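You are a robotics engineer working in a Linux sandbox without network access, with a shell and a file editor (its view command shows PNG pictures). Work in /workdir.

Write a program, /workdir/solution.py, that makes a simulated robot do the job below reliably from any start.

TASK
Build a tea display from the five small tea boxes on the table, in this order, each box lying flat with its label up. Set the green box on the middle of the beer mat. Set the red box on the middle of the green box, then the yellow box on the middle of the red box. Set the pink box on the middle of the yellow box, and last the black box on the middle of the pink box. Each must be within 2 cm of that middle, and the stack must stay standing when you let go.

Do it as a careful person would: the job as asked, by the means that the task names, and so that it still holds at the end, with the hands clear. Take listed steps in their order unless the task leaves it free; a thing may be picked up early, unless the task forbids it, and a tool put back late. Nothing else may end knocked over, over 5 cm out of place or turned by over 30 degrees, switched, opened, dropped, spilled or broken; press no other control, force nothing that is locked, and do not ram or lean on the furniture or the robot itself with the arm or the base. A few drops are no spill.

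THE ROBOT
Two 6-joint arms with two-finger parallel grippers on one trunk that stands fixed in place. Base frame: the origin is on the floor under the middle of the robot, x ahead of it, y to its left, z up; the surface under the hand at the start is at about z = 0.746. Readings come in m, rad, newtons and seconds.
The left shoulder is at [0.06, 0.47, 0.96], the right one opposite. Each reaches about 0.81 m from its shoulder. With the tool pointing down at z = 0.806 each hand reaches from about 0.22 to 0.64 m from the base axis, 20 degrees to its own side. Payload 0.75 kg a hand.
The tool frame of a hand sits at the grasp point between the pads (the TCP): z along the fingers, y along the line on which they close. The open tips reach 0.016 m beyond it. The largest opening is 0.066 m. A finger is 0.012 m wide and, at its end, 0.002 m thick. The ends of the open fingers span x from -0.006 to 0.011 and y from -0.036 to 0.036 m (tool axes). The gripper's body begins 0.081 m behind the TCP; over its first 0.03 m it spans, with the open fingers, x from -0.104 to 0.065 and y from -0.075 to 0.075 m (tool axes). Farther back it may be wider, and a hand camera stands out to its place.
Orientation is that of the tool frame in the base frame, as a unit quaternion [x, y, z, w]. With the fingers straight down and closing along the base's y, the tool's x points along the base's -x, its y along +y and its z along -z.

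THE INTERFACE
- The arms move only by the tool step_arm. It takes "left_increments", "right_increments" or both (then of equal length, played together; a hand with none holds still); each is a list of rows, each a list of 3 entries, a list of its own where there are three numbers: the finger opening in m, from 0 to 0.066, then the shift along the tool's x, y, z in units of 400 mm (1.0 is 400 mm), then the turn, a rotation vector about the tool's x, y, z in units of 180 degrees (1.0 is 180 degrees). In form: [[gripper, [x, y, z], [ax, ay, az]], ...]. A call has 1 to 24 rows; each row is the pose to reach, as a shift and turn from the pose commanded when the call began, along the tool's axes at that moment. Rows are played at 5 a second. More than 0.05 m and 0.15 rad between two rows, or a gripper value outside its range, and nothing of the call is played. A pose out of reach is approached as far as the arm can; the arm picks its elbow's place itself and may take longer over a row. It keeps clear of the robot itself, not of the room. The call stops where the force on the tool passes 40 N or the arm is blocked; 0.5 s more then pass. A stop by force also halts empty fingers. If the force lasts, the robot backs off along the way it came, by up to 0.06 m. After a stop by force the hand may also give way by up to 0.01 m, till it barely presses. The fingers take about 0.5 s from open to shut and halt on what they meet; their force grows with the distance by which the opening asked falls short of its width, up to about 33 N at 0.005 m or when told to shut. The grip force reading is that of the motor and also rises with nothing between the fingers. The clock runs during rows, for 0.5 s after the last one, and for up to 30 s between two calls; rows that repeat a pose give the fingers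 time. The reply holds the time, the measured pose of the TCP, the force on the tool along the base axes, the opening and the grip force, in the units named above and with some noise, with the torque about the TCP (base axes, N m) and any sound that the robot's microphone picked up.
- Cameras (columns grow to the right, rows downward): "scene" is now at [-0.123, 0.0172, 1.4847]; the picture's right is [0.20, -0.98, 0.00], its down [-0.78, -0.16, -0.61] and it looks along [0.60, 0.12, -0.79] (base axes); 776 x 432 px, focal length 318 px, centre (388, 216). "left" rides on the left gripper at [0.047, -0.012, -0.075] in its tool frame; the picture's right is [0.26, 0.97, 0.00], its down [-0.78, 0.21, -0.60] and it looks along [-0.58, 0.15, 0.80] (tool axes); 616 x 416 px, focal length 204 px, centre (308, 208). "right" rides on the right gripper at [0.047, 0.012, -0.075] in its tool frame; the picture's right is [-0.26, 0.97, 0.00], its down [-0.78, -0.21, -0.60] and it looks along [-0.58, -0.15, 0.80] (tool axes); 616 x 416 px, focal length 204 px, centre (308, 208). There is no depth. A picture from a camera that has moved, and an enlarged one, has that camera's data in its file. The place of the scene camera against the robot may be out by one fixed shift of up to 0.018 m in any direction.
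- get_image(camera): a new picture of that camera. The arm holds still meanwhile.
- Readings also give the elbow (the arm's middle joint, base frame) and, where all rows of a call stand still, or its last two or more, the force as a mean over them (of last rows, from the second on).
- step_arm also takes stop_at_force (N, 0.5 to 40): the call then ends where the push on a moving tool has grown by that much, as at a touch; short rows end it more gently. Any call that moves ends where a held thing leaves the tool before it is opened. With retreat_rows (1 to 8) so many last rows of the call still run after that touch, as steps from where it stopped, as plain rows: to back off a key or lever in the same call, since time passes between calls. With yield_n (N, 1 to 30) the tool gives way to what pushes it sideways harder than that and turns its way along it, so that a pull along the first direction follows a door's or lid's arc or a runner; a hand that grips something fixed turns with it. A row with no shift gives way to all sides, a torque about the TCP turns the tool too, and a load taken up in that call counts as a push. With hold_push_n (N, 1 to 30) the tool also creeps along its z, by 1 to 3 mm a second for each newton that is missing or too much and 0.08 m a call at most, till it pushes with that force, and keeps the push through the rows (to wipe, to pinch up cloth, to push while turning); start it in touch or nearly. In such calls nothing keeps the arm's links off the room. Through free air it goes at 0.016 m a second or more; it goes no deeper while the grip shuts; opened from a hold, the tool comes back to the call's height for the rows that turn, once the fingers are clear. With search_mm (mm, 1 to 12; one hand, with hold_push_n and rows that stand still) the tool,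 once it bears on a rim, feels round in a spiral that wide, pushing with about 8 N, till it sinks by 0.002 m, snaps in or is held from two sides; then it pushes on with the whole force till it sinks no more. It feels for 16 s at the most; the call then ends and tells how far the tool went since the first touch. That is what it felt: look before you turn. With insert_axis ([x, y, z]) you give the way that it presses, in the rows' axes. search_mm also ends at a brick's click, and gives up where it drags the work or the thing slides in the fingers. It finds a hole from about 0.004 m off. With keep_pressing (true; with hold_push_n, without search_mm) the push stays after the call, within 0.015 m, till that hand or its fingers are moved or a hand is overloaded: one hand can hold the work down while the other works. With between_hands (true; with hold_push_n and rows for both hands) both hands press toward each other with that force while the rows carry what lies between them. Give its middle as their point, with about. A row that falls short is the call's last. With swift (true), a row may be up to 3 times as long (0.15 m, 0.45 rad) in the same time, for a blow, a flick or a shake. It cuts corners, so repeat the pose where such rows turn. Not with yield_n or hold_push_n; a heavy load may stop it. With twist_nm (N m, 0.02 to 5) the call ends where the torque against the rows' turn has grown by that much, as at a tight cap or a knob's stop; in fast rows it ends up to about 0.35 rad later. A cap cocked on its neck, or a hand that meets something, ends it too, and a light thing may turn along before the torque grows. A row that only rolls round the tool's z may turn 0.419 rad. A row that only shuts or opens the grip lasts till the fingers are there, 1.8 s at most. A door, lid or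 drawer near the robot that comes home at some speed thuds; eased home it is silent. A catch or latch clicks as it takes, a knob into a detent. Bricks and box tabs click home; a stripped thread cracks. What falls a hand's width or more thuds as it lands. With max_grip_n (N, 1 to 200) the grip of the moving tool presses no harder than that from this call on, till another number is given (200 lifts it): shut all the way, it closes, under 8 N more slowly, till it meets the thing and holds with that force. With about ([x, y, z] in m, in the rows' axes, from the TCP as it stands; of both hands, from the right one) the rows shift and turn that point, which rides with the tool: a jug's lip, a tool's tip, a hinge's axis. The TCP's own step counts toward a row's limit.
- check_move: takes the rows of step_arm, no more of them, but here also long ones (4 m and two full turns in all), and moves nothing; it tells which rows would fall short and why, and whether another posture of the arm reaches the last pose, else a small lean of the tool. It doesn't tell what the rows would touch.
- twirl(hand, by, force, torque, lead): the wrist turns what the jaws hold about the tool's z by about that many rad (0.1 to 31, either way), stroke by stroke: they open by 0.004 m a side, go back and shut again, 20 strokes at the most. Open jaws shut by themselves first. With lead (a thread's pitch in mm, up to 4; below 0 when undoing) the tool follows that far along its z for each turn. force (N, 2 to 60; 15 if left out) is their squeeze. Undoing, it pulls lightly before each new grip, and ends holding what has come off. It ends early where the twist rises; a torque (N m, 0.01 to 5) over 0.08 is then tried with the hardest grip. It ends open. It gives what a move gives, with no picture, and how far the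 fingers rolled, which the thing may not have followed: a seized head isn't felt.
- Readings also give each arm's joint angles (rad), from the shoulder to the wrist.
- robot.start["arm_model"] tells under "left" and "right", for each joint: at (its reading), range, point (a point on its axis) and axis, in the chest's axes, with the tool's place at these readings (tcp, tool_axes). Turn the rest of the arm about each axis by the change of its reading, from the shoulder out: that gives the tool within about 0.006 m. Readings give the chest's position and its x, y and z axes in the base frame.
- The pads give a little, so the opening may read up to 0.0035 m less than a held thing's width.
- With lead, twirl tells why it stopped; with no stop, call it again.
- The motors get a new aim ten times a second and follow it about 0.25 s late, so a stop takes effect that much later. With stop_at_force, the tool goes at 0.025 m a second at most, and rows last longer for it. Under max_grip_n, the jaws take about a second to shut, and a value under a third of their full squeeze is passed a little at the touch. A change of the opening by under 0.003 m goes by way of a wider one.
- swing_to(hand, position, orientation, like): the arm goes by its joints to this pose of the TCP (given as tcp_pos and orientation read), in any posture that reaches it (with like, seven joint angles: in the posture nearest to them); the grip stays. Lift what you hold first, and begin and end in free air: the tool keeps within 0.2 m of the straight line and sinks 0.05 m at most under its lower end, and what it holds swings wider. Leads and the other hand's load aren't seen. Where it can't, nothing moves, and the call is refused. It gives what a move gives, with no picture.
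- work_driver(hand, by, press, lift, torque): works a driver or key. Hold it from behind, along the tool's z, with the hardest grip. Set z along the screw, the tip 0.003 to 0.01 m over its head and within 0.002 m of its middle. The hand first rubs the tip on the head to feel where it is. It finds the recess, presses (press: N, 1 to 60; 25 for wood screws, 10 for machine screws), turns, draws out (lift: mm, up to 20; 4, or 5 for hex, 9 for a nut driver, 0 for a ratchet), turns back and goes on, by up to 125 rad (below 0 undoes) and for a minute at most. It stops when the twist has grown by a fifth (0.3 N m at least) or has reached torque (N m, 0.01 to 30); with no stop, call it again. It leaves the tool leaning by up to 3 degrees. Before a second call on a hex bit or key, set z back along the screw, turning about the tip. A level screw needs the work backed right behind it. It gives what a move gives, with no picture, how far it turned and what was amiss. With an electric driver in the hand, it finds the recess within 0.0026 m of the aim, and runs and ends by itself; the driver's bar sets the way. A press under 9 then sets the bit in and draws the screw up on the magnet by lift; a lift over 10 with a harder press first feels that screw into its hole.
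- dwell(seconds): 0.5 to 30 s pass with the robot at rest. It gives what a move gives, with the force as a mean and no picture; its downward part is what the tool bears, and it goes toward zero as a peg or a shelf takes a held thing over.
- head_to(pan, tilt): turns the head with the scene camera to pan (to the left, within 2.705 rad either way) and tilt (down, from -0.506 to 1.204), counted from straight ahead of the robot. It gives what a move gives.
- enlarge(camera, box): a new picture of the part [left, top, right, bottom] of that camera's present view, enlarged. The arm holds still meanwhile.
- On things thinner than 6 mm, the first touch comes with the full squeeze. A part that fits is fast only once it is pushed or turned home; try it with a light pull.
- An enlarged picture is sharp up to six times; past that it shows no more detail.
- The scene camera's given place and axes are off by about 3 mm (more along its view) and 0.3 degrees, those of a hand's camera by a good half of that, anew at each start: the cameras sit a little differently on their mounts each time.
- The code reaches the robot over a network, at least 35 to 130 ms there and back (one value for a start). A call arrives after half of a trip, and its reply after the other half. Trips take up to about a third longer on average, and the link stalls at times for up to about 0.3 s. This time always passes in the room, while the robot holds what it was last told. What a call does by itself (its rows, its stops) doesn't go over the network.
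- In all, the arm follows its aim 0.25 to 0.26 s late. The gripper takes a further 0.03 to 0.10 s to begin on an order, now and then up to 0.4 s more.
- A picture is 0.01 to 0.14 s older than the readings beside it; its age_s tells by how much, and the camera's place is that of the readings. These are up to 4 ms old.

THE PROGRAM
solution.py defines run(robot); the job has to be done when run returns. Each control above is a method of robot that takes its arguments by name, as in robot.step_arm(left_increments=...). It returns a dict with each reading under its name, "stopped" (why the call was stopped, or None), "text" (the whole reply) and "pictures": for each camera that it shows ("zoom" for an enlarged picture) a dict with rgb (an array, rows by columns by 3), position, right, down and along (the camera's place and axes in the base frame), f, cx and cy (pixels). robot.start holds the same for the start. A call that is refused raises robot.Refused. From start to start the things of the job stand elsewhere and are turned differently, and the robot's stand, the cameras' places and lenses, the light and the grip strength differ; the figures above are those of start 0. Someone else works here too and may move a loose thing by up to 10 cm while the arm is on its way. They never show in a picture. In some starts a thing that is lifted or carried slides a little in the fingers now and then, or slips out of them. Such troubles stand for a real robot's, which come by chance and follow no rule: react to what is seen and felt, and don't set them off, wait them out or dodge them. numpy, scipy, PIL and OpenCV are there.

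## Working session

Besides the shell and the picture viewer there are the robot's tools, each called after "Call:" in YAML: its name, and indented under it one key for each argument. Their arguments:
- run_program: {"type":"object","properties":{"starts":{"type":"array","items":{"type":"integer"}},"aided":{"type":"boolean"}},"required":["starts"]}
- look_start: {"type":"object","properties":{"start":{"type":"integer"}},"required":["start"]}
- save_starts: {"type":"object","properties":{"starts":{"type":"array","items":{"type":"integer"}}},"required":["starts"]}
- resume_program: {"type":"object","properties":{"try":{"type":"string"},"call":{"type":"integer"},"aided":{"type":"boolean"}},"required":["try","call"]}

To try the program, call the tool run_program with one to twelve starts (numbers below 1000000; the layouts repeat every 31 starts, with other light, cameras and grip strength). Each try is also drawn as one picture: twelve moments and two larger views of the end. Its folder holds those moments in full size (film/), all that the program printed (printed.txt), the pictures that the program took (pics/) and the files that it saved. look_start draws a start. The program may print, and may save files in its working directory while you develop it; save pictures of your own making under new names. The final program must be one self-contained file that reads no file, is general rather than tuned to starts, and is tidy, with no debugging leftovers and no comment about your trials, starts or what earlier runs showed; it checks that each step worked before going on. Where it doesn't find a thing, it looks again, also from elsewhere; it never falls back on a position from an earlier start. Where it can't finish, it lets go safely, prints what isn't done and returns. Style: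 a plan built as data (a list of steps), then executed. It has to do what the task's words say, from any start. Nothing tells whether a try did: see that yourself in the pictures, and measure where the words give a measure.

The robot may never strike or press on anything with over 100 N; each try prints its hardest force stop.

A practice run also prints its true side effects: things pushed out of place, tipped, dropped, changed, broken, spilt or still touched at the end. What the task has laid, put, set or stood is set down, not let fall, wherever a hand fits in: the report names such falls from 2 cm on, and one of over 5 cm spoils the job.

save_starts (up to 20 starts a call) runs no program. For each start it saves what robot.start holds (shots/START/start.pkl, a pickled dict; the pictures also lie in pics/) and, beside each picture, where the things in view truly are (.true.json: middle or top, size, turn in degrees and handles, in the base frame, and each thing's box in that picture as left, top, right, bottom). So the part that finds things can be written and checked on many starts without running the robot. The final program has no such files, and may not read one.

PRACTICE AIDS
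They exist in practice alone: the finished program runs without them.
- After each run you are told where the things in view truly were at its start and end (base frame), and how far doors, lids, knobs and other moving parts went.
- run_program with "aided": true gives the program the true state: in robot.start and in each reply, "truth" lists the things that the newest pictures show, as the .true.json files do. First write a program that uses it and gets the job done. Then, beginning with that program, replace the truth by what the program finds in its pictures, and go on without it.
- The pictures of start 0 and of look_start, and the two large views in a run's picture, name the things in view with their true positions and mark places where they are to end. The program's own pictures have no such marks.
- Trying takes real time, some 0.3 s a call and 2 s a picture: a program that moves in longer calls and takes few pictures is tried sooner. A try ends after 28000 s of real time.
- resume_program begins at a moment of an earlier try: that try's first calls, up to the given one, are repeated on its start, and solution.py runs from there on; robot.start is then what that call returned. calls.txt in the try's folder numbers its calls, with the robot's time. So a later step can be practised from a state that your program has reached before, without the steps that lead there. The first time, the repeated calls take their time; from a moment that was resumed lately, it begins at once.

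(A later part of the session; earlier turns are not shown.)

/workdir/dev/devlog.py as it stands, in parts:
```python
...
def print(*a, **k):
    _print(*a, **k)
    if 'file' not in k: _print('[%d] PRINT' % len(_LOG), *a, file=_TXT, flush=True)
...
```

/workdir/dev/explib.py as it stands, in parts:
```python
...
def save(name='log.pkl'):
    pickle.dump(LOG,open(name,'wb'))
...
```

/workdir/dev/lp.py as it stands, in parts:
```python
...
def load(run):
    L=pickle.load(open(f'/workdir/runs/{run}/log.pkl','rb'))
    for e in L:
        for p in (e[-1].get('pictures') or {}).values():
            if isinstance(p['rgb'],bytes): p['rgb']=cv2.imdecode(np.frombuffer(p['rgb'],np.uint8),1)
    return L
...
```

```bash
cd /workdir; wc -l solution.py; md5sum solution.py; ls dev/old/v6; ls runs | tail -15; ls runs/044_start147; cat runs/044_start147/printed.txt | head -40
```

```text
1365 solution.py
dd7b90149c6be8b471e7551b698e43fc  solution.py
p1_base.py
p2_vision.py
p2b_top.py
p3_arm.py
p4_table.py
p5_plan.py
p6_job.py
solution.py
041_start11
042_start26
043_start28
044_start136
044_start137
044_start138
044_start139
044_start140
044_start141
044_start142
044_start143
044_start144
044_start145
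044_start146
044_start147
calls.txt
film
film.png
pics
printed.txt
solution.py
The display stands.
```

```bash
cd /workdir; cat runs/044_start147/calls.txt | cut -c1-220 | head -150
```

```text
1 2.2 s swing_to
2 4.0 s swing_to
3 5.2 s head_to
4 5.3 s get_image
5 5.4 s enlarge
6 17.7 s step_arm
7 19.8 s step_arm
8 19.9 s get_image
9 22.6 s step_arm
10 22.7 s get_image
11 24.1 s step_arm
12 24.2 s get_image
13 25.3 s step_arm
14 26.9 s step_arm
15 28.3 s step_arm
16 30.1 s step_arm
17 32.2 s step_arm
18 35.6 s step_arm
19 35.7 s get_image
20 39.4 s step_arm
21 39.5 s get_image
22 41.0 s step_arm
23 42.2 s step_arm
24 44.7 s step_arm
25 46.7 s step_arm
26 49.4 s step_arm
27 51.4 s swing_to
28 51.5 s enlarge
29 57.5 s step_arm
30 59.5 s step_arm
31 59.6 s get_image
32 62.9 s step_arm
33 63.1 s get_image
34 64.1 s step_arm
35 64.3 s get_image
36 68.5 s step_arm
37 69.8 s step_arm
38 71.0 s step_arm
39 74.2 s step_arm
40 76.3 s step_arm
41 78.7 s step_arm
42 80.8 s swing_to
43 80.9 s enlarge
44 85.4 s step_arm
45 87.4 s step_arm
46 87.6 s get_image
47 90.5 s step_arm
48 90.6 s get_image
49 91.9 s step_arm
50 92.0 s get_image
51 93.6 s step_arm
52 95.1 s step_arm
53 96.9 s step_arm
54 98.8 s step_arm
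55 103.4 s step_arm
56 103.5 s get_image
57 107.4 s step_arm
58 107.6 s get_image
59 109.6 s step_arm
60 110.6 s step_arm
61 111.6 s step_arm
62 112.8 s step_arm
63 115.1 s step_arm
64 117.1 s step_arm
65 119.6 s step_arm
66 121.6 s swing_to
67 121.7 s enlarge
68 125.9 s step_arm
69 128.0 s step_arm
70 128.1 s get_image
71 131.0 s step_arm
72 131.1 s get_image
73 132.4 s step_arm
74 132.6 s get_image
75 134.1 s step_arm
76 135.6 s step_arm
77 137.6 s step_arm
78 139.4 s step_arm
79 144.9 s step_arm
80 145.0 s get_image
81 149.2 s step_arm
82 149.3 s get_image
83 151.5 s step_arm
84 152.5 s step_arm
85 153.8 s step_arm
86 156.2 s step_arm
87 158.2 s step_arm
88 160.3 s step_arm
89 162.3 s swing_to
90 162.4 s enlarge
91 167.0 s step_arm
92 169.1 s step_arm
93 169.2 s get_image
94 172.4 s step_arm
95 172.5 s get_image
96 174.1 s step_arm
97 174.2 s get_image
98 176.0 s step_arm
99 177.4 s step_arm
100 179.2 s step_arm
101 181.1 s step_arm
102 186.3 s step_arm
103 186.5 s get_image
104 190.9 s step_arm
105 191.0 s get_image
106 193.2 s step_arm
107 194.2 s step_arm
108 195.5 s step_arm
109 197.9 s step_arm
110 200.0 s step_arm
111 201.8 s step_arm
112 203.9 s swing_to
113 204.0 s enlarge
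114 208.3 s step_arm
115 210.3 s step_arm
116 210.5 s get_image
117 213.4 s step_arm
118 213.5 s get_image
119 214.8 s step_arm
120 214.9 s get_image
121 216.5 s step_arm
122 218.0 s step_arm
123 220.0 s step_arm
124 221.8 s step_arm
125 227.3 s step_arm
126 227.4 s get_image
127 231.7 s step_arm
128 231.8 s get_image
129 234.9 s step_arm
130 236.1 s step_arm
131 237.6 s step_arm
132 239.1 s step_arm
133 240.3 s step_arm
134 241.5 s step_arm
135 242.9 s step_arm
136 244.3 s step_arm
137 245.8 s step_arm
138 247.2 s step_arm
139 249.4 s step_arm
140 251.3 s step_arm
141 253.4 s swing_to
142 253.5 s enlarge
```

View /workdir/runs/044_start147/film.png

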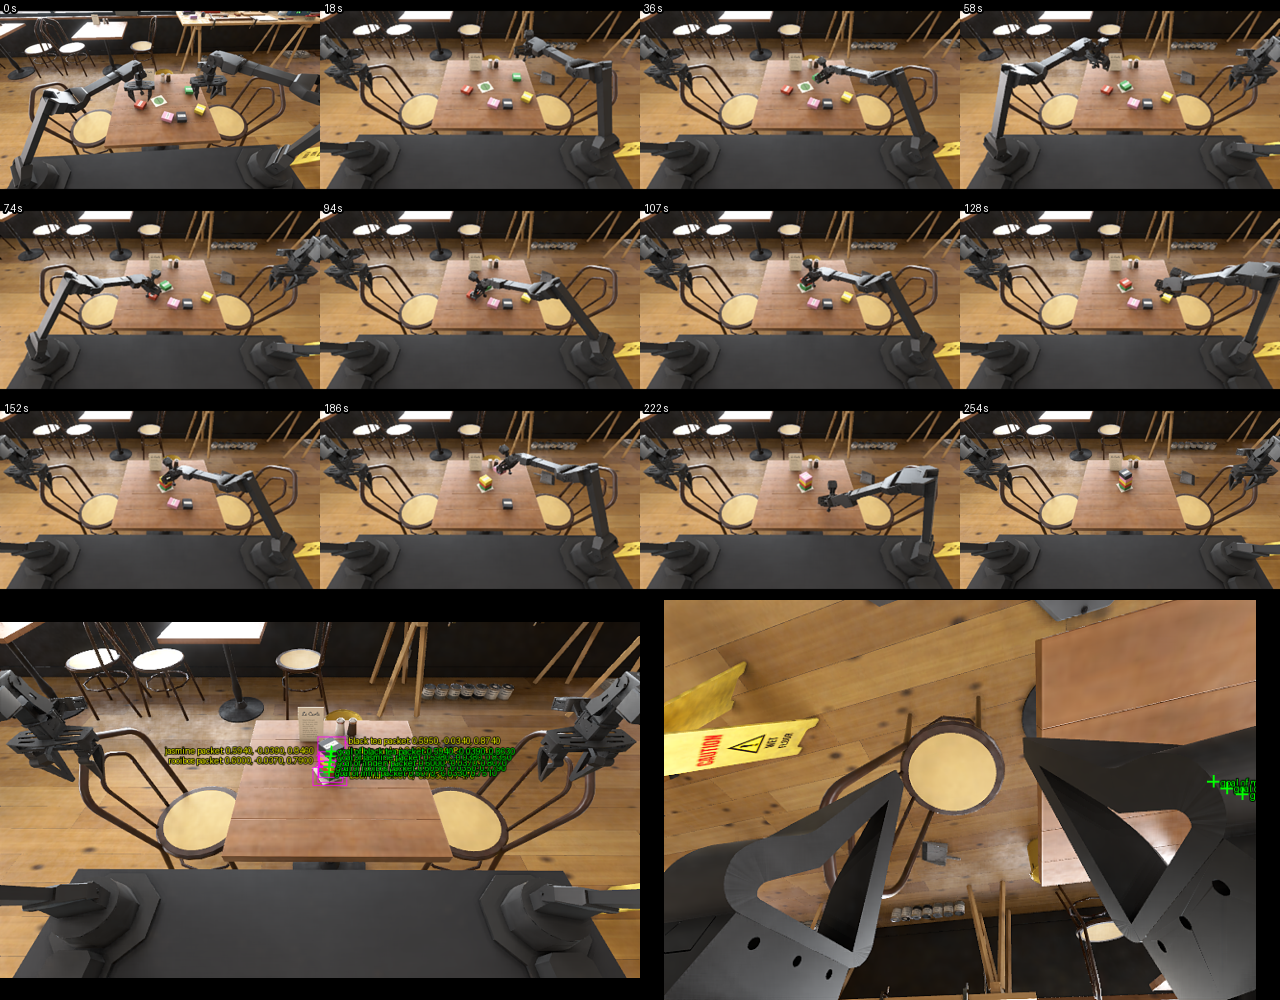

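```bash
cd /workdir; cmp solution.py runs/044_start147/solution.py && echo same; cat dev/p3_arm.py
```

```text
same
# ---------------------------------------------------------------- the arms

SHOULDERS = {"left": np.array([0.06, 0.47, 0.96]), "right": np.array([0.06, -0.47, 0.96])}
UPPER_ARM = np.array([0.0596, 0.0, 0.3])
FOREARM, HAND = 0.3, 0.1997
CRANK = np.arctan2(UPPER_ARM[0], UPPER_ARM[2])
OPEN = 0.066
GRIP_N = 18
FAST, CARRY, SLOW = 0.18, 0.09, 0.03  # m/s
ROW_TIME, MOST_ROWS = 0.2, 24
STRETCHED = 0.9  # an elbow angle
LAG_MARGIN = np.array([1.5, 4, 4, 1, 3, 1]) / 1000

# What stands between an arm's readings and the head camera's map of the table:
# an error of each joint, then a shift, a turn about z and a change of scale.
ERROR_SPREAD = np.array([15, 12, 20, 45, 35, 45, 11, 11, 2, 15, 12]) / 1000
ERROR_DRIFT = np.array([0, 0, 0, 0, 0, 0, 1.5, 1.5, 0.8, 10, 0]) / 1000
NEARER = np.array([0, 0, 0, 0, 0, 0, 0, 0, 0, 0, 35]) / 1000
SIGHT_NOISE = np.array([0.3, 0.3, 0.3, 10, 10, 4]) / 1000


def tool_axes(heading, lean):
    """Fingers down, closing across the heading, with the tips leant toward it."""
    return rot_z(heading) @ rot_y(-lean) @ np.diag([-1.0, 1.0, -1.0])


def links(side, joints):
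    """The elbow's place and the tool's pose at these joint angles."""
    waist, shoulder, elbow, swivel, pitch, roll = joints
    upper = rot_z(waist) @ rot_y(shoulder)
    fore = upper @ rot_y(elbow)
    axes = fore @ rot_z(swivel) @ rot_y(pitch) @ rot_z(roll)
    bend = SHOULDERS[side] + upper @ UPPER_ARM
    return bend, pose(axes, bend + FOREARM * fore[:, 2] + HAND * axes[:, 2])


def joints_for(side, tool):
    """The joint angles, elbow up, for a pose; past the reach the arm is straight."""
    wrist = tool[:3, 3] - HAND * tool[:3, 2] - SHOULDERS[side]
    upper = norm(UPPER_ARM)
    bend = np.arccos(np.clip((wrist @ wrist - upper ** 2 - FOREARM ** 2) / (2 * upper * FOREARM), -1, 1))
    rise = np.arctan2(norm(wrist[:2]), wrist[2]) - np.arctan2(FOREARM * np.sin(bend), upper + FOREARM * np.cos(bend))
    rest = (rot_z(bearing(wrist)) @ rot_y(rise + bend)).T @ tool[:3, :3]
    return np.array([bearing(wrist), rise - CRANK, bend + CRANK, bearing(rest[:, 2]),
                     np.arccos(np.clip(rest[2, 2], -1, 1)), np.arctan2(rest[2, 1], -rest[2, 0])])


def mapped(tool, errors):
    """A pose of the tool as it lies on the head camera's map."""
    scale = 1 + errors[10] * (1 - UP)
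    return pose(rot_z(errors[9]) @ tool[:3, :3], tool[:3, 3] * scale + errors[6:9])


def unmapped(tool, errors):
    scale = 1 + errors[10] * (1 - UP)
    return pose(rot_z(-errors[9]) @ tool[:3, :3], (tool[:3, 3] - errors[6:9]) / scale)


def lag_limits(joints):
    """How far friction and weight keep each joint off its aim, going up and down."""
    a, b, c = np.sin([joints[1] + CRANK, joints[1] + joints[2], joints[1] + joints[2] + joints[4]])
    going_up = [-5, 0.7 + 8.8 * a - 5.4 * b + 3.2 * c, -7 + 4.3 * b + 5.3 * c, -3.4, -5.6 + 7.4 * c, -4.5]
    going_down = [4.6, 21 + 27 * a + 7.5 * b + 6.3 * c, -23.6 + 44 * b - 10.2 * c, 3.4, 5.9 + 3.9 * c, 4.5]
    return np.array([going_up, going_down]) / 1000


def stepped(poses, shift, angle):
    """The way through these poses, after the first, in steps no longer than given."""
    way = []
    for a, b in zip(poses, poses[1:]):
        count = int(max(norm(b[:3, 3] - a[:3, 3]) / shift, norm(turn_of(inv(a) @ b)) / angle)) + 1
        way += [between(a, b, k / count) for k in range(1, count + 1)]
    return way


class Arm:
    """One arm, with what has been learnt of the errors of its readings."""

    def __init__(self, robot, side):
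        self.robot, self.side = robot, side
        self.note(robot.start)
        self.aim, self.sag, self.opening = self.reading, 0, OPEN
        self.errors, self.doubt = 0 * ERROR_SPREAD, np.diag(ERROR_SPREAD ** 2)
        self.tried = []
        self.given_mount = inv(self.reading) @ camera_pose(robot.start["pictures"][side])
        self.mount, self.mount_share = self.given_mount, 0.6
        view = View(robot.start["pictures"][side], self.mount)
        hide_fingers(view, pose(), OPEN, 0)
        self.tint = tint_of(view.rgb[ndimage.binary_erosion(view.clear == 0, iterations=6)]) / FINGER_TINT

    def note(self, reply):
        axes = Rotation.from_quat(reply[self.side + "_orientation"]).as_matrix()
        self.reading = pose(axes, reply[self.side + "_tcp_pos"])
        self.width = reply[self.side + "_gripper_width"]
        self.stopped = reply["stopped"]

    def tool_with(self, errors):
        return mapped(links(self.side, joints_for(self.side, self.reading) + errors[:6])[1], errors)

    @property
    def tool(self):
        """Where the tool is among the things, as far as is known."""
        return self.tool_with(self.errors)

    @property
    def holds(self):
        return self.opening == 0 and self.width > 0.02

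    def joints_at(self, tool):
        return joints_for(self.side, unmapped(tool, self.errors)) - self.errors[:6]

    def learn(self, seen, thing):
        """Mends the errors (a Kalman step) by a known thing that the hand saw at seen.

        Tells whether it did, which it doesn't if no error can explain the miss.
        """
        from_tool = inv(self.tool) @ seen

        def miss(errors):
            found = self.tool_with(errors) @ from_tool
            return np.append(thing[:3, 3] - found[:3, 3], turn_of(thing @ inv(found)))

        now = miss(self.errors)
        slope = np.stack([now - miss(self.errors + step) for step in 1e-5 * np.eye(len(self.errors))], axis=1) / 1e-5
        doubt = self.doubt + np.diag(ERROR_DRIFT ** 2)
        noise = SIGHT_NOISE * max(norm((inv(self.mount) @ from_tool)[:3, 3]) / 0.16, 1) ** 2
        spread = slope @ doubt @ slope.T + np.diag(noise ** 2)
        if norm(now[:3]) > 0.006 + 3 * np.sqrt(np.trace(spread[:3, :3])):
            return False
        gain = doubt @ slope.T @ inv(spread)
        self.errors, self.doubt = self.errors + gain @ now, doubt - gain @ slope @ doubt
        return True

    def assume_nearer(self):
        """Takes the things to be nearer than they seem, till the hand's next look puts that right."""
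        self.errors, self.doubt = self.errors + NEARER, self.doubt + np.outer(NEARER, NEARER)

    def play(self, aims, **options):
        aims = stepped([self.aim] + aims, 0.047, 0.14)
        for begin in range(0, len(aims), MOST_ROWS):
            part = aims[begin:begin + MOST_ROWS]
            steps = [inv(self.aim) @ aim for aim in part]
            rows = [[self.opening, (step[:3, 3] / 0.4).round(6).tolist(), (turn_of(step) / np.pi).round(6).tolist()]
                    for step in steps]
            self.note(self.robot.step_arm(**{self.side + "_increments": rows}, **options))
            if self.stopped:
                self.halt()
            self.aim = part[-1]
            if self.opening == 0 and not self.holds:
                raise Trouble(f"the {self.side} hand is empty")

    def halt(self):
        """After a stop the arm's aim is its reading, and the motors bear its weight beyond that."""
        self.aim, self.sag = self.reading, lag_limits(joints_for(self.side, self.reading)).mean(axis=0)
        raise Trouble(f"the {self.side} arm was {self.stopped}")

    def aims_for(self, way):
        """The aims that take the tool along a way, each joint being led by its lag."""
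        joints = joints_for(self.side, self.reading)
        lag, limits, aims = joints - joints_for(self.side, self.aim), lag_limits(joints) - self.sag, []
        for wanted in map(self.joints_at, way):
            up, down = wanted - joints > 0.0008, wanted - joints < -0.0008
            excess, limits = lag - limits, lag_limits(wanted) - self.sag
            lag = np.select([up, down], [limits[0] + np.minimum(excess[0], LAG_MARGIN),
                                         limits[1] + np.maximum(excess[1], -LAG_MARGIN)], lag)
            joints = np.where(up | down, wanted, joints)
            aims.append(links(self.side, joints - lag)[1])
        return aims + aims[-1:]

    def move(self, *goals, speed=SLOW):
        """Goes through the goals in straight lines; a stretched arm's friction may stop it a few times."""
        way = stepped([self.tool, *goals], speed * ROW_TIME, 4 * speed * ROW_TIME + 0.01)
        for spare in (3, 2, 1, 0):
            try:
                return self.play(self.aims_for(way))
            except Trouble:
                if not spare or "force" not in str(self.stopped) or self.joints_at(self.tool)[2] > STRETCHED:
                    raise
                way = way[np.argmin([norm((tool - self.tool)[:3, 3]) for tool in way]):]

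    def settle(self, goal, within):
        """Edges up to a near goal till the tool is within that much along each of its axes."""
        for _ in range(5):
            if (abs((inv(goal) @ self.tool)[:3, 3]) < within).all():
                return
            self.move(goal)

    def sink(self, goal, within):
        """Goes down to a goal in two goes at most; tells whether it came within that height."""
        for _ in range(2):
            self.move(goal)
            if self.tool[2, 3] < goal[2, 3] + within:
                return True
        return False

    def set_fingers(self, opening):
        self.opening = opening
        self.play([self.aim] * 4, max_grip_n=GRIP_N)

    def swing(self, tool):
        joints = joints_for(self.side, tool) * ((-1, 1, 1, -1, 1, -1) if self.side == "left" else 1)
        try:
            self.note(self.robot.swing_to(hand=self.side, position=tool[:3, 3].tolist(),
                                          orientation=Rotation.from_matrix(tool[:3, :3]).as_quat().tolist(),
                                          like=np.insert(joints, 2, 0).tolist()))
        except self.robot.Refused:
            self.move(tool, speed=FAST)
            return
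        if self.stopped:
            self.halt()
        self.aim, self.sag = tool, 0

    def view(self):
        """A new picture from the hand, with the fingers masked."""
        picture = self.robot.get_image(camera=self.side)["pictures"][self.side]
        self.reading = camera_pose(picture) @ inv(self.given_mount)
        if self.mount_share < 0.8 and self.opening == OPEN:
            self.calibrate(picture)
        view = View(picture, self.tool @ self.mount, self.tint)
        hide_fingers(view, self.tool, self.width, 3)
        return view

    def calibrate(self, picture):
        """Finds the camera's place on the gripper from where it sees the fingertips."""
        view = View(picture, self.mount, self.tint)
        fits = [fit_outline(view, lambda eye: finger_outline(OPEN), pose(place=depth * self.mount[:3, 2]),
                            [0.002] * 3 + [1e-4] * 3, reach=0.004) for depth in (0, -0.003, 0.003)]
        best = max(fits, key=lambda fit: fit.share)
        if best.share > self.mount_share:
            self.mount, self.mount_share = shifted(self.mount, -best.pose[:3, 3]), best.share
```

```bash
cd /workdir; cat dev/p6_job.py; ls runs/044_start147/pics runs/044_start147/film
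```

```text
# ---------------------------------------------------------------- making a move

PARKS = {"left": pose(tool_axes(0, 0), (0.3, 0.52, 1.05)), "right": pose(tool_axes(0, 0), (0.3, -0.52, 1.05))}
HAND_SLACK = [0.015, 0.015, 0.015, 0.06, 0.06, 0.15]
HELD_SLACK = [0.001, 0.005, 0.005, 0.08, 0.02, 0.02]
NEAR_YAW = np.arange(-12, 13, 6) * DEG
LOOK_Z = 1.0
LOOK_SPOTS = [np.array([x, y, TABLE_Z]) for x in (0.3, 0.58) for y in (0, 0.27, -0.27)]
MOST_MOVES, MOST_GUESSES = 30, 3


def sight(arm, view, name, thing):
    """Corrects the arm's idea of its place by a known thing; tells by how much."""
    def fits():
        yield refit(view, name, thing, HAND_SLACK)
        for rise in (0, -0.01, 0.01, -0.02, 0.02):
            yield find_around(view, name, shifted(thing, rise * UP), 0.03, NEAR_YAW, HAND_SLACK)

    fit = best_fit(fits(), 0.88)
    if fit is None or not arm.learn(fit.pose, thing):
        raise Trouble(f"{name} is not where it was")
    return apart(fit.pose, thing)


def check_reach(arm, tool):
    _, shoulder, elbow, *_ = arm.joints_at(tool)
    if shoulder > JOINT_RANGES[1, 1] + 0.02 or elbow < JOINT_RANGES[0, 2] - 0.1:
        raise TooFar(f"it is too far for the {arm.side} arm")


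def approach(arm, box, thing, tool, height):
    """Brings the open hand to a height over a pose, till two looks at the box agree."""
    hover, over = hover_pose(tool), thing[:3, 2]
    arm.move(raised(arm, hover, TRAVEL_Z), speed=FAST)
    arm.move(hover, speed=CARRY)
    arm.tried.append(tool)
    sight(arm, arm.view(), box, thing)
    check_reach(arm, tool)
    arm.move(shifted(tool, (height + 0.01) * over))
    sight(arm, arm.view(), box, thing)
    for _ in range(3):
        arm.move(shifted(tool, height * over))
        if sight(arm, arm.view(), box, thing) < 0.002:
            return
    raise Trouble(f"{box} does not lie still")


def take(arm, box, thing, grip):
    approach(arm, box, thing, grip, 0.029)
    arm.settle(shifted(grip, 0.027 * thing[:3, 2]), (0.003, 0.0007, 0.003))
    for height in (0.014, 0):
        if not arm.sink(shifted(grip, height * thing[:3, 2]), 0.0045):
            raise Trouble(f"a finger came down on {box}")
    arm.set_fingers(0)


def in_hand(arm, view, box, held):
    """The box's pose in the tool frame, as it may have slid; masks it in the view."""
    best = Fit(arm.tool @ held, 300, 0, 0)
    for size, (x, z, swing) in itertools.product((0, 1, 2), itertools.product((0, -1, 1), repeat=3)):
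        if best.share < 0.85 - 0.25 * (size == 2) and bool(size) == any((x, z, swing)):
            slip = pose(rot_y(0.12 * size * swing), (0.006 * size * x, 0, 0.006 * size * z))
            fit = fit_outline(view, lambda eye: outline(box, eye), arm.tool @ slip @ held, HELD_SLACK)
            best = max(best, fit._replace(length=fit.length * (1 - 0.04 * size)), key=lambda fit: fit.length)
    view.hide(apply(best.pose, corners(BOX_HALF)), 4)
    return inv(arm.tool) @ best.pose


def set_down(arm, release):
    """Lowers the box till it rests, lets go and lifts the fingers off it."""
    arm.move(shifted(release, 0.008 * UP))
    arm.settle(shifted(release, 0.006 * UP), 0.0025)
    arm.sink(shifted(release, -0.003 * UP), 0.004)
    arm.set_fingers(OPEN)


def put_back(move, thing, held):
    """Takes the box back the way it came, if it is still in the hand."""
    arm = move.arm
    for _ in range(3):
        try:
            if arm.holds:
                height = max(move.way[1][2, 3], arm.tool[2, 3])
                way = [raised(arm, tool, height) for tool in [arm.tool, *move.way[:0:-1]]]
                nearest = min(range(1, len(way)), key=lambda k: apart(way[k], way[0]))
                arm.move(way[0], *way[nearest:], move.way[0], speed=CARRY)
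                set_down(arm, thing @ inv(in_hand(arm, arm.view(), move.box, held)))
            return
        except Trouble as trouble:
            print(f"While putting {move.box} back, {trouble}.")


def make_carry(table, move):
    arm, box, thing = move.arm, move.box, table.things[move.box]
    take(arm, box, thing, move.grip)
    held = inv(move.grip) @ thing
    goal = move.release @ held
    try:
        arm.move(move.way[0])
        arm.move(*move.way[1:], speed=CARRY)
        view = arm.view()
        held = in_hand(arm, view, box, held)
        if move.onto:
            sight(arm, view, move.onto, table.things[move.onto])
            check_reach(arm, goal @ inv(held))
            arm.move(shifted(goal @ inv(held), 0.035 * UP), shifted(goal @ inv(held), 0.025 * UP), speed=CARRY / 2)
            view = arm.view()
            held = in_hand(arm, view, box, held)
            fit = refit(view, move.onto, table.things[move.onto], HAND_SLACK)
            if fit.visible > 0.3 and fit.share < 0.3:
                raise Trouble(f"{move.onto} is not where it was")
    except Trouble:
        arm.tried.append(arm.tool)
        put_back(move, thing, held)
        raise
    table.things[box] = goal
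    set_down(arm, goal @ inv(held))


def make_slide(table, move):
    arm, box, start = move.arm, move.box, move.way[0]
    height = 0.012 if move.opening == SHUT else 0.026
    approach(arm, box, table.things[box], start, height)
    arm.set_fingers(move.opening)
    arm.settle(shifted(start, height * UP), 0.002)
    if not arm.sink(shifted(start, 0.004 * UP), 0.006):
        raise Trouble(f"a finger came down on {box} too soon")
    arm.move(shifted(start, -0.005 * UP))
    arm.move(*(shifted(tool, -0.005 * UP) for tool in move.way[1:]))
    table.things[box] = shifted(table.things[box], move.shift)


def withdraw(arm):
    """Opens the hand and takes it up and out of the head camera's sight."""
    for _ in range(3):
        try:
            if arm.opening == 0:
                arm.set_fingers(OPEN)
            if arm.tool[2, 3] < TRAVEL_Z - 0.02:
                clear = shifted(arm.tool, 0.035 * UP)
                arm.move(clear)
                arm.opening = OPEN
                arm.move(raised(arm, clear, max(TRAVEL_Z, clear[2, 3] + 0.05)), speed=CARRY)
            arm.swing(PARKS[arm.side])
            return
        except Trouble as trouble:
            print(f"While withdrawing, {trouble}.")


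def attempt(table, move):
    """Makes a move; if it fails, what the arm learnt on the way is not trusted."""
    arm = move.arm
    errors, doubt = arm.errors, arm.doubt
    try:
        (make_slide if isinstance(move, Slide) else make_carry)(table, move)
        withdraw(arm)
    except Trouble as trouble:
        print(f"Trying again, as {trouble}.")
        withdraw(arm)
        arm.doubt = doubt + np.diag(ERROR_SPREAD ** 2) / 20
        if not isinstance(trouble, TooFar):
            arm.errors = errors


def look_at(table, arm, spot):
    """Looks down from a hand: the known things correct the arm's errors, and the missing ones are sought."""
    outward = (spot - SHOULDERS[arm.side]) * (1, 1, 0)
    place = spot - outward * min(0.17 / norm(outward), 1 - 0.27 / norm(outward))
    doubt = arm.doubt
    with suppress(Trouble):
        arm.move(at_height(arm, pose(tool_axes(bearing(outward), 0), place), LOOK_Z), speed=FAST)
        view = arm.view()
        for name, thing in table.things.items():
            if name not in table.missing and not table.loads(name):
                with suppress(Trouble):
                    sight(arm, view, name, thing)
                view.camera = arm.tool @ arm.mount
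        table.search(view)
    arm.doubt = doubt
    withdraw(arm)


def nearest_first(arms, spot):
    return sorted(arms, key=lambda arm: norm(spot - SHOULDERS[arm.side]))


def find_all(table, arms):
    """Looks with the head, then with the hands: where a missing thing was, and all over."""
    table.survey()
    spots = [table.things[name][:3, 3] for name in table.missing if name in table.things] + LOOK_SPOTS
    for spot in spots:
        for arm in nearest_first(arms, spot):
            if table.missing and norm(spot - SHOULDERS[arm.side]) < 0.9:
                look_at(table, arm, spot)
    table.chart()


def run(robot):
    arms, table, guesses = [Arm(robot, side) for side in SHOULDERS], Table(robot), 0
    for arm in arms:
        withdraw(arm)
    for moves in itertools.count():
        find_all(table, arms)
        undone = list(itertools.dropwhile(table.is_done, PLAN))
        if not undone or moves == MOST_MOVES or set(undone[0]) & set(table.missing):
            break
        move = choose_move(table, arms, undone)
        if move is None and guesses < MOST_GUESSES:  # only a look from near by shows if the box is out of reach
            guesses += 1
            nearest_first(arms, table.things[undone[0].box][:3, 3])[0].assume_nearer()
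            move = choose_move(table, arms, undone)
        if move is None:
            break
        attempt(table, move)
    for step in undone:
        print(f"Not done: {step.box} onto {step.onto}")
    if not undone:
        print("The display stands.")
runs/044_start147/film:
00_0s.png
01_18s.png
02_36s.png
03_58s.png
04_74s.png
05_94s.png
06_107s.png
07_128s.png
08_152s.png
09_186s.png
10_222s.png
11_254s.png

runs/044_start147/pics:
000_left.json
000_left.png
000_right.json
000_right.png
000_scene.json
000_scene.png
005_scene.json
005_scene.png
006_zoom.json
006_zoom.png
010_right.json
010_right.png
012_right.json
012_right.png
015_right.json
015_right.png
024_right.json
024_right.png
026_right.json
026_right.png
035_zoom.json
035_zoom.png
039_left.json
039_left.png
042_left.json
042_left.png
044_left.json
044_left.png
055_zoom.json
055_zoom.png
059_right.json
059_right.png
061_right.json
061_right.png
063_right.json
063_right.png
071_right.json
071_right.png
074_right.json
074_right.png
085_zoom.json
085_zoom.png
088_right.json
088_right.png
091_right.json
091_right.png
093_right.json
093_right.png
101_right.json
101_right.png
103_right.json
103_right.png
113_zoom.json
113_zoom.png
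116_right.json
116_right.png
119_right.json
119_right.png
121_right.json
121_right.png
128_right.json
128_right.png
130_right.json
130_right.png
139_zoom.json
139_zoom.png
143_right.json
143_right.png
145_right.json
145_right.png
147_right.json
147_right.png
154_right.json
154_right.png
156_right.json
156_right.png
172_zoom.json
172_zoom.png
```

```bash
cd /workdir; python3 - <<'E'
from PIL import Image, ImageDraw
import json,numpy as np
d='runs/044_start147/pics/'
names=['006','035','055','085','113','139','172']
ims=[]
for n in names:
    im=Image.open(d+n+'_zoom.png').convert('RGB'); j=json.load(open(d+n+'_zoom.json'))
    if n=='006': print(im.size, j)
    ims.append(im)
E
cat dev/devlog.py; cat dev/build.py
```

```text
(776, 432) {'position': [-0.1189, -0.0, 1.4877], 'right': [-0.0007, -1.0, 0.0], 'down': [-0.7707, 0.0005, -0.6372], 'along': [0.6372, -0.0005, -0.7707], 'f': 546.9, 'cx': 390.4, 'cy': 213.6, 'age_s': 0.02}


# ---- development harness (never part of the final file)
import pickle as _pickle, time as _time, traceback as _tb
_LOG = []
_TXT = open('dev.txt', 'w')
np.set_printoptions(suppress=True, precision=4, linewidth=200)
NAMES={'mint packet':'green','rooibos packet':'red','linden packet':'yellow','jasmine packet':'pink','black tea packet':'black','beer mat':'mat'}
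TRUTH = {}
def say(*a):
    print('[%d]' % len(_LOG), *a, file=_TXT, flush=True)
def _packed(r):
    return dict(r, pictures={c: dict(p, rgb=cv2.imencode('.png', np.asarray(p['rgb'], np.uint8))[1].tobytes()) for c, p in (r.get('pictures') or {}).items()})
class _Spy:
    def __init__(s, robot):
        s._r = robot; s.last = robot.start; s.start = robot.start; s.Refused = robot.Refused
        if len(s.start.get('pictures') or {}) < 3:
            s.start = dict(s.start, pictures={c: robot.get_image(camera=c)['pictures'][c] for c in ('scene', 'left', 'right')})
        _LOG.append(('start', {}, _packed(s.start))); s.note(robot.start)
    def note(s, r):
        for t in r.get('truth') or []:
            TRUTH[NAMES.get(t['name'], t['name'])] = t
    def __getattr__(s, name):
        def call(**kw):
            r = getattr(s._r, name)(**kw)
            _LOG.append((name, kw, _packed(r))); s.note(r)
            if 'left_tcp_pos' in r: s.last = r
            if r.get('stopped'): say('STOPPED', name, r['stopped'])
            return r
        return call
def tpose(n):
    t = TRUTH[n]; return pose(rot_z(t['yaw'] * DEG), t['centre'])
def show(T):
    return '(%.4f %.4f %.4f) yaw %.1f tilt %.1f' % (*T[:3, 3], yaw_of(T) / DEG, np.arccos(min(1, abs(T[2, 2]))) / DEG)
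def diff(a, b):
    d = inv(a) @ b
    return 'mm %s deg %s' % (np.round(d[:3, 3] * 1e3, 1), np.round(turn_of(d) / DEG, 1))
_move = Arm.move
def _lmove(s, *goals, **kw):
    try: _move(s, *goals, **kw)
    finally:
        j = joints_for(s.side, s.reading)
        say('  move', s.side[0], 't %.1f' % s.robot.last['time'], np.round(goals[-1][:3, 3], 3), 'err', diff(goals[-1], s.tool), 'dz %.1f' % ((s.tool[2, 3] - goals[-1][2, 3]) * 1e3), 'elbow %.2f' % j[2], 'lag', np.round((j - joints_for(s.side, s.aim)) * 1e3).astype(int), 'F', np.round(s.robot.last[s.side + '_wrist_force']).astype(int), 'w', s.width)
Arm.move = _lmove
def _wrap(name, after):
    f = globals().get(name)
    if f is None: return
    def g(*a, **k):
        r = f(*a, **k); after(r, *a, **k); return r
    globals()[name] = g
_bf = best_fit
_LAST = [None]
def best_fit(fits, enough):
    _LAST[0] = _bf(fits, enough); return _LAST[0]
_sight = sight
def sight(arm, view, name, thing):
    _CASES.append(dict(kind='sight', k=len(_LOG), camera=view.camera.copy(), clear=np.packbits(view.clear > .5), name=name, thing=thing))
    try: return _sight(arm, view, name, thing)
    finally:
        f = _LAST[0]; _CASES[-1]['fit'] = f and tuple(f)
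        say('   sight', name, None if f is None else 'share %.2f vis %.2f' % (f.share, f.visible) + ' off %s turn %s' % (np.round((f.pose - thing)[:3, 3] * 1e3, 1), np.round(turn_of(f.pose @ inv(thing)) / DEG, 1)))
_CASES = []
_ih = in_hand
def in_hand(arm, view, box, held):
    c = dict(kind='held', k=len(_LOG), camera=view.camera.copy(), clear=np.packbits(view.clear > .5), name=box, tool=arm.tool, held=held); _CASES.append(c)
    c['fit'] = _ih(arm, view, box, held); return c['fit']
_wrap('in_hand', lambda r, arm, view, box, held: say('   in hand', box, diff(held, r)))
def _chosen(m, table, arms, step):
    if m is None: say('NO MOVE', step[0]); return
    if isinstance(m, Slide): say('SLIDE', m.box, m.arm.side, 'lean %.0f' % (lean_of(m.way[0]) / DEG), np.round(m.shift, 3), 'w %.3f' % m.opening, 'to %.0f' % (lean_of(m.way[-1]) / DEG))
    else: say('CARRY', m.box, m.arm.side, 'lean %.0f' % (lean_of(m.grip) / DEG), 'onto', m.onto, np.round(m.release[:3, 3], 3), 'heights', [round(float(t[2, 3]), 3) for t in m.way])
_wrap('choose_move', _chosen)
_wrap('look_at', lambda r, t, arm, spot: say('LOOK', arm.side, spot.round(2), 'still', t.missing))
_survey = Table.chart
def _lsurvey(s, *a):
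    _survey(s, *a)
    say('SURVEY missing', s.missing, ' | '.join(n[:3] + ' ' + show(t) for n, t in s.things.items()))
    if TRUTH: say(' TRUTH', ' | '.join(n[:3] + ' ' + show(tpose(n)) for n in s.things if n in TRUTH))
    _STATES.append((len(_LOG), dict(s.things), s.top, s.clutter))
Table.chart = _lsurvey
_STATES = []
_print = print
def print(*a, **k):
    _print(*a, **k)
    if 'file' not in k: _print('[%d] PRINT' % len(_LOG), *a, file=_TXT, flush=True)
_run = run
def run(robot):
    try: _run(_Spy(robot))
    except Exception:
        say(_tb.format_exc()); print(_tb.format_exc()[-600:])
    finally: _pickle.dump(_CASES, open('marks.pkl', 'wb')); _pickle.dump(_LOG, open('log.pkl', 'wb')); _pickle.dump([(a,b,c,[tuple(x) for x in d]) for a,b,c,d in _STATES], open('states.pkl', 'wb'))
_search = Table.search
def _rsearch(s, view):
    _search(s, view)
    if s.robot.start['time'] > 1 and 'mat' in s.missing and 'mat' not in s.things and 'green' in s.things and 'mat' in TRUTH:
        s.things['mat'] = shifted(tpose('mat'), (s.things['green'] - tpose('green'))[:3, 3] * (1, 1, 0)); s.missing.remove('mat'); say('resumed: mat seeded')
Table.search = _rsearch
import sys,ast
parts=['p1_base.py','p2_vision.py','p2b_top.py','p3_arm.py','p4_table.py','p5_plan.py','p6_job.py']
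s='\n\n\n'.join(open('/workdir/dev/'+p).read().strip('\n') for p in parts)+'\n'
if 'dev' in sys.argv: s+=open('/workdir/dev/devlog.py').read()
if 'drop' in sys.argv: s+=open('/workdir/dev/devdrop.py').read()
if 'far' in sys.argv: s+=open('/workdir/dev/devfar.py').read()
ast.parse(s); open('/workdir/solution.py','w').write(s); print(len(s.splitlines()),'lines')
```

```bash
cd /workdir; python3 - <<'E'
from PIL import Image, ImageDraw
import json,numpy as np
d='runs/044_start147/pics/'
names=['006','035','055','085','113','139','172']
W=Image.new('RGB',(4*390,2*390))
for i,n in enumerate(names):
    im=Image.open(d+n+'_zoom.png').convert('RGB'); j=json.load(open(d+n+'_zoom.json'))
    p=np.array([0.6,-0.035,0.77])-np.array(j['position'])
    u=j['cx']+j['f']*p@j['right']/(p@j['along']); v=j['cy']+j['f']*p@j['down']/(p@j['along'])
    c=im.crop((int(u-65),int(v-70),int(u+65),int(v+60))).resize((390,390),Image.BICUBIC)
    ImageDraw.Draw(c).text((5,5),n,fill='white')
    W.paste(c,(i%4*390,i//4*390))
W.save('/tmp/m147.png')
E
```

```text
(no output)
```

View /tmp/m147.png

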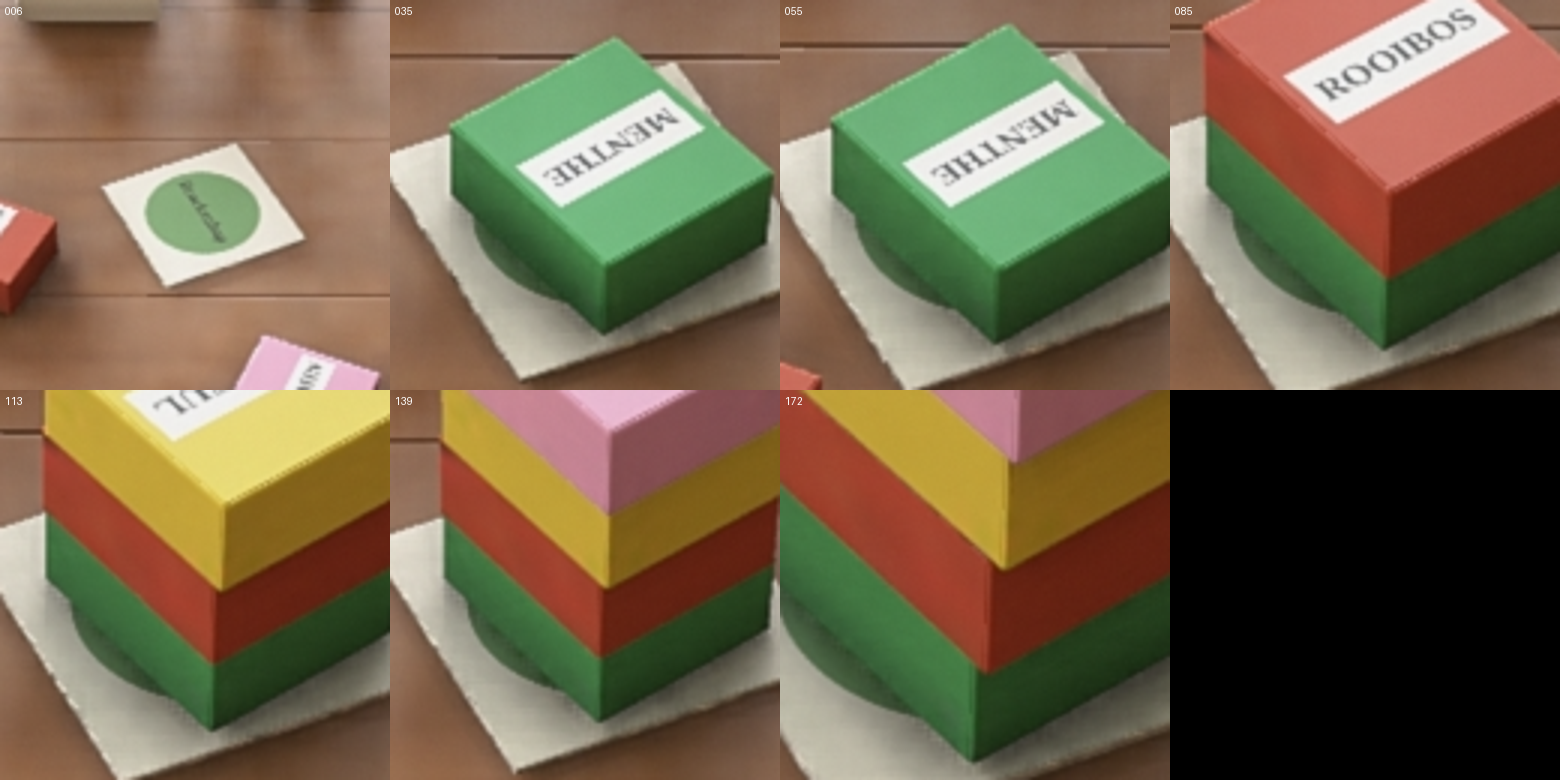

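```bash
cd /workdir; python3 - <<'E'
from PIL import Image, ImageDraw
import json,numpy as np,cv2
d='runs/044_start147/pics/'
names=['006','035','055','085','113','139','172']
W=Image.new('RGB',(4*390,2*390))
g=(np.arange(390)-195)*0.0005
for i,n in enumerate(names):
    im=np.array(Image.open(d+n+'_zoom.png').convert('RGB')); j=json.load(open(d+n+'_zoom.json'))
    X,Y=np.meshgrid(0.61-g,-0.035-g,indexing='ij')
    p=np.stack([X,Y,0*X+0.75],-1)-np.array(j['position'])
    u=j['cx']+j['f']*(p@j['right'])/(p@j['along']); v=j['cy']+j['f']*(p@j['down'])/(p@j['along'])
    c=Image.fromarray(cv2.remap(im,u.astype('f4'),v.astype('f4'),cv2.INTER_CUBIC))
    D=ImageDraw.Draw(c); D.text((5,5),n,fill='white')
    for k in range(0,390,40): D.line((k,0,k,390),fill=(0,255,255),width=1); D.line((0,k,390,k),fill=(0,255,255),width=1)
    W.paste(c,(i%4*390,i//4*390))
W.save('/tmp/m147.png')
E
cd dev; python3 build.py dev
```

```text
1462 lines
```

View /tmp/m147.png

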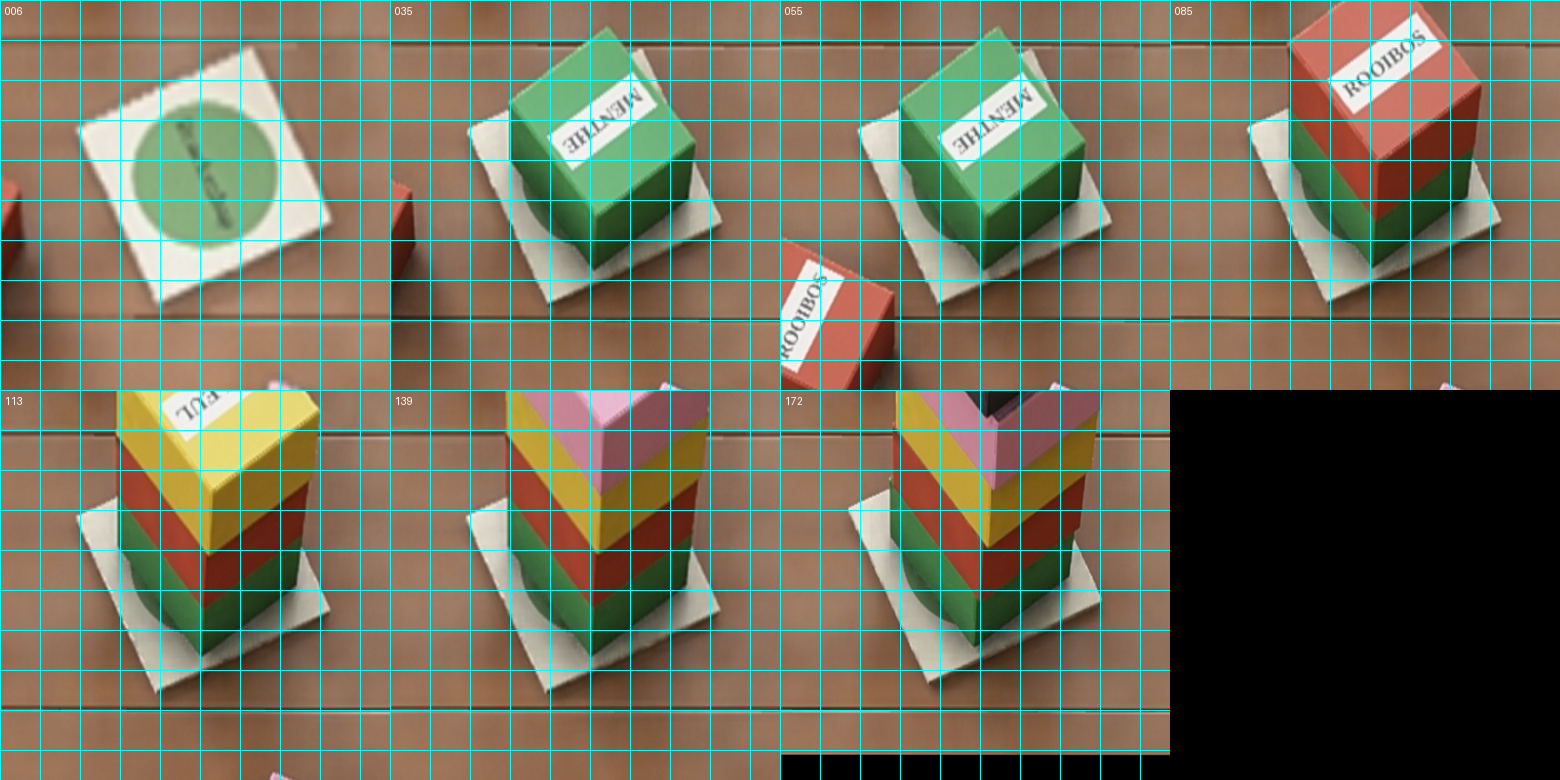

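Call:
run_program:
  starts: [147]

```text
start 147: the program ran to its end; ended at 277 s after 154 calls; force stops 1, the hardest at 40 N; side effects: none; picture: runs/045_start147/film.png
truly, at the start (base frame, m): mint packet middle [0.694, -0.282, 0.76], turned 86.0 degrees; beer mat middle [0.6, -0.038, 0.747], turned -155.0 degrees; rooibos packet middle [0.557, 0.095, 0.76], turned -26.0 degrees; linden packet middle [0.489, -0.318, 0.76], turned 56.0 degrees; jasmine packet middle [0.436, -0.089, 0.76], turned -24.0 degrees; black tea packet middle [0.431, -0.179, 0.76], turned 89.0 degrees; table menu middle [0.82, 0.038, 0.816], turned -90.0 degrees
truly, at the end (base frame, m): mint packet middle [0.597, -0.04, 0.762], turned 127.0 degrees; beer mat middle [0.601, -0.037, 0.747], turned -155.0 degrees; rooibos packet middle [0.595, -0.041, 0.79], turned -53.0 degrees; linden packet middle [0.594, -0.043, 0.818], turned 128.0 degrees; jasmine packet middle [0.588, -0.049, 0.846], turned -53.0 degrees; black tea packet middle [0.588, -0.045, 0.874], turned 127.0 degrees
Trying again, as pink is not where it was.
The display stands.
```

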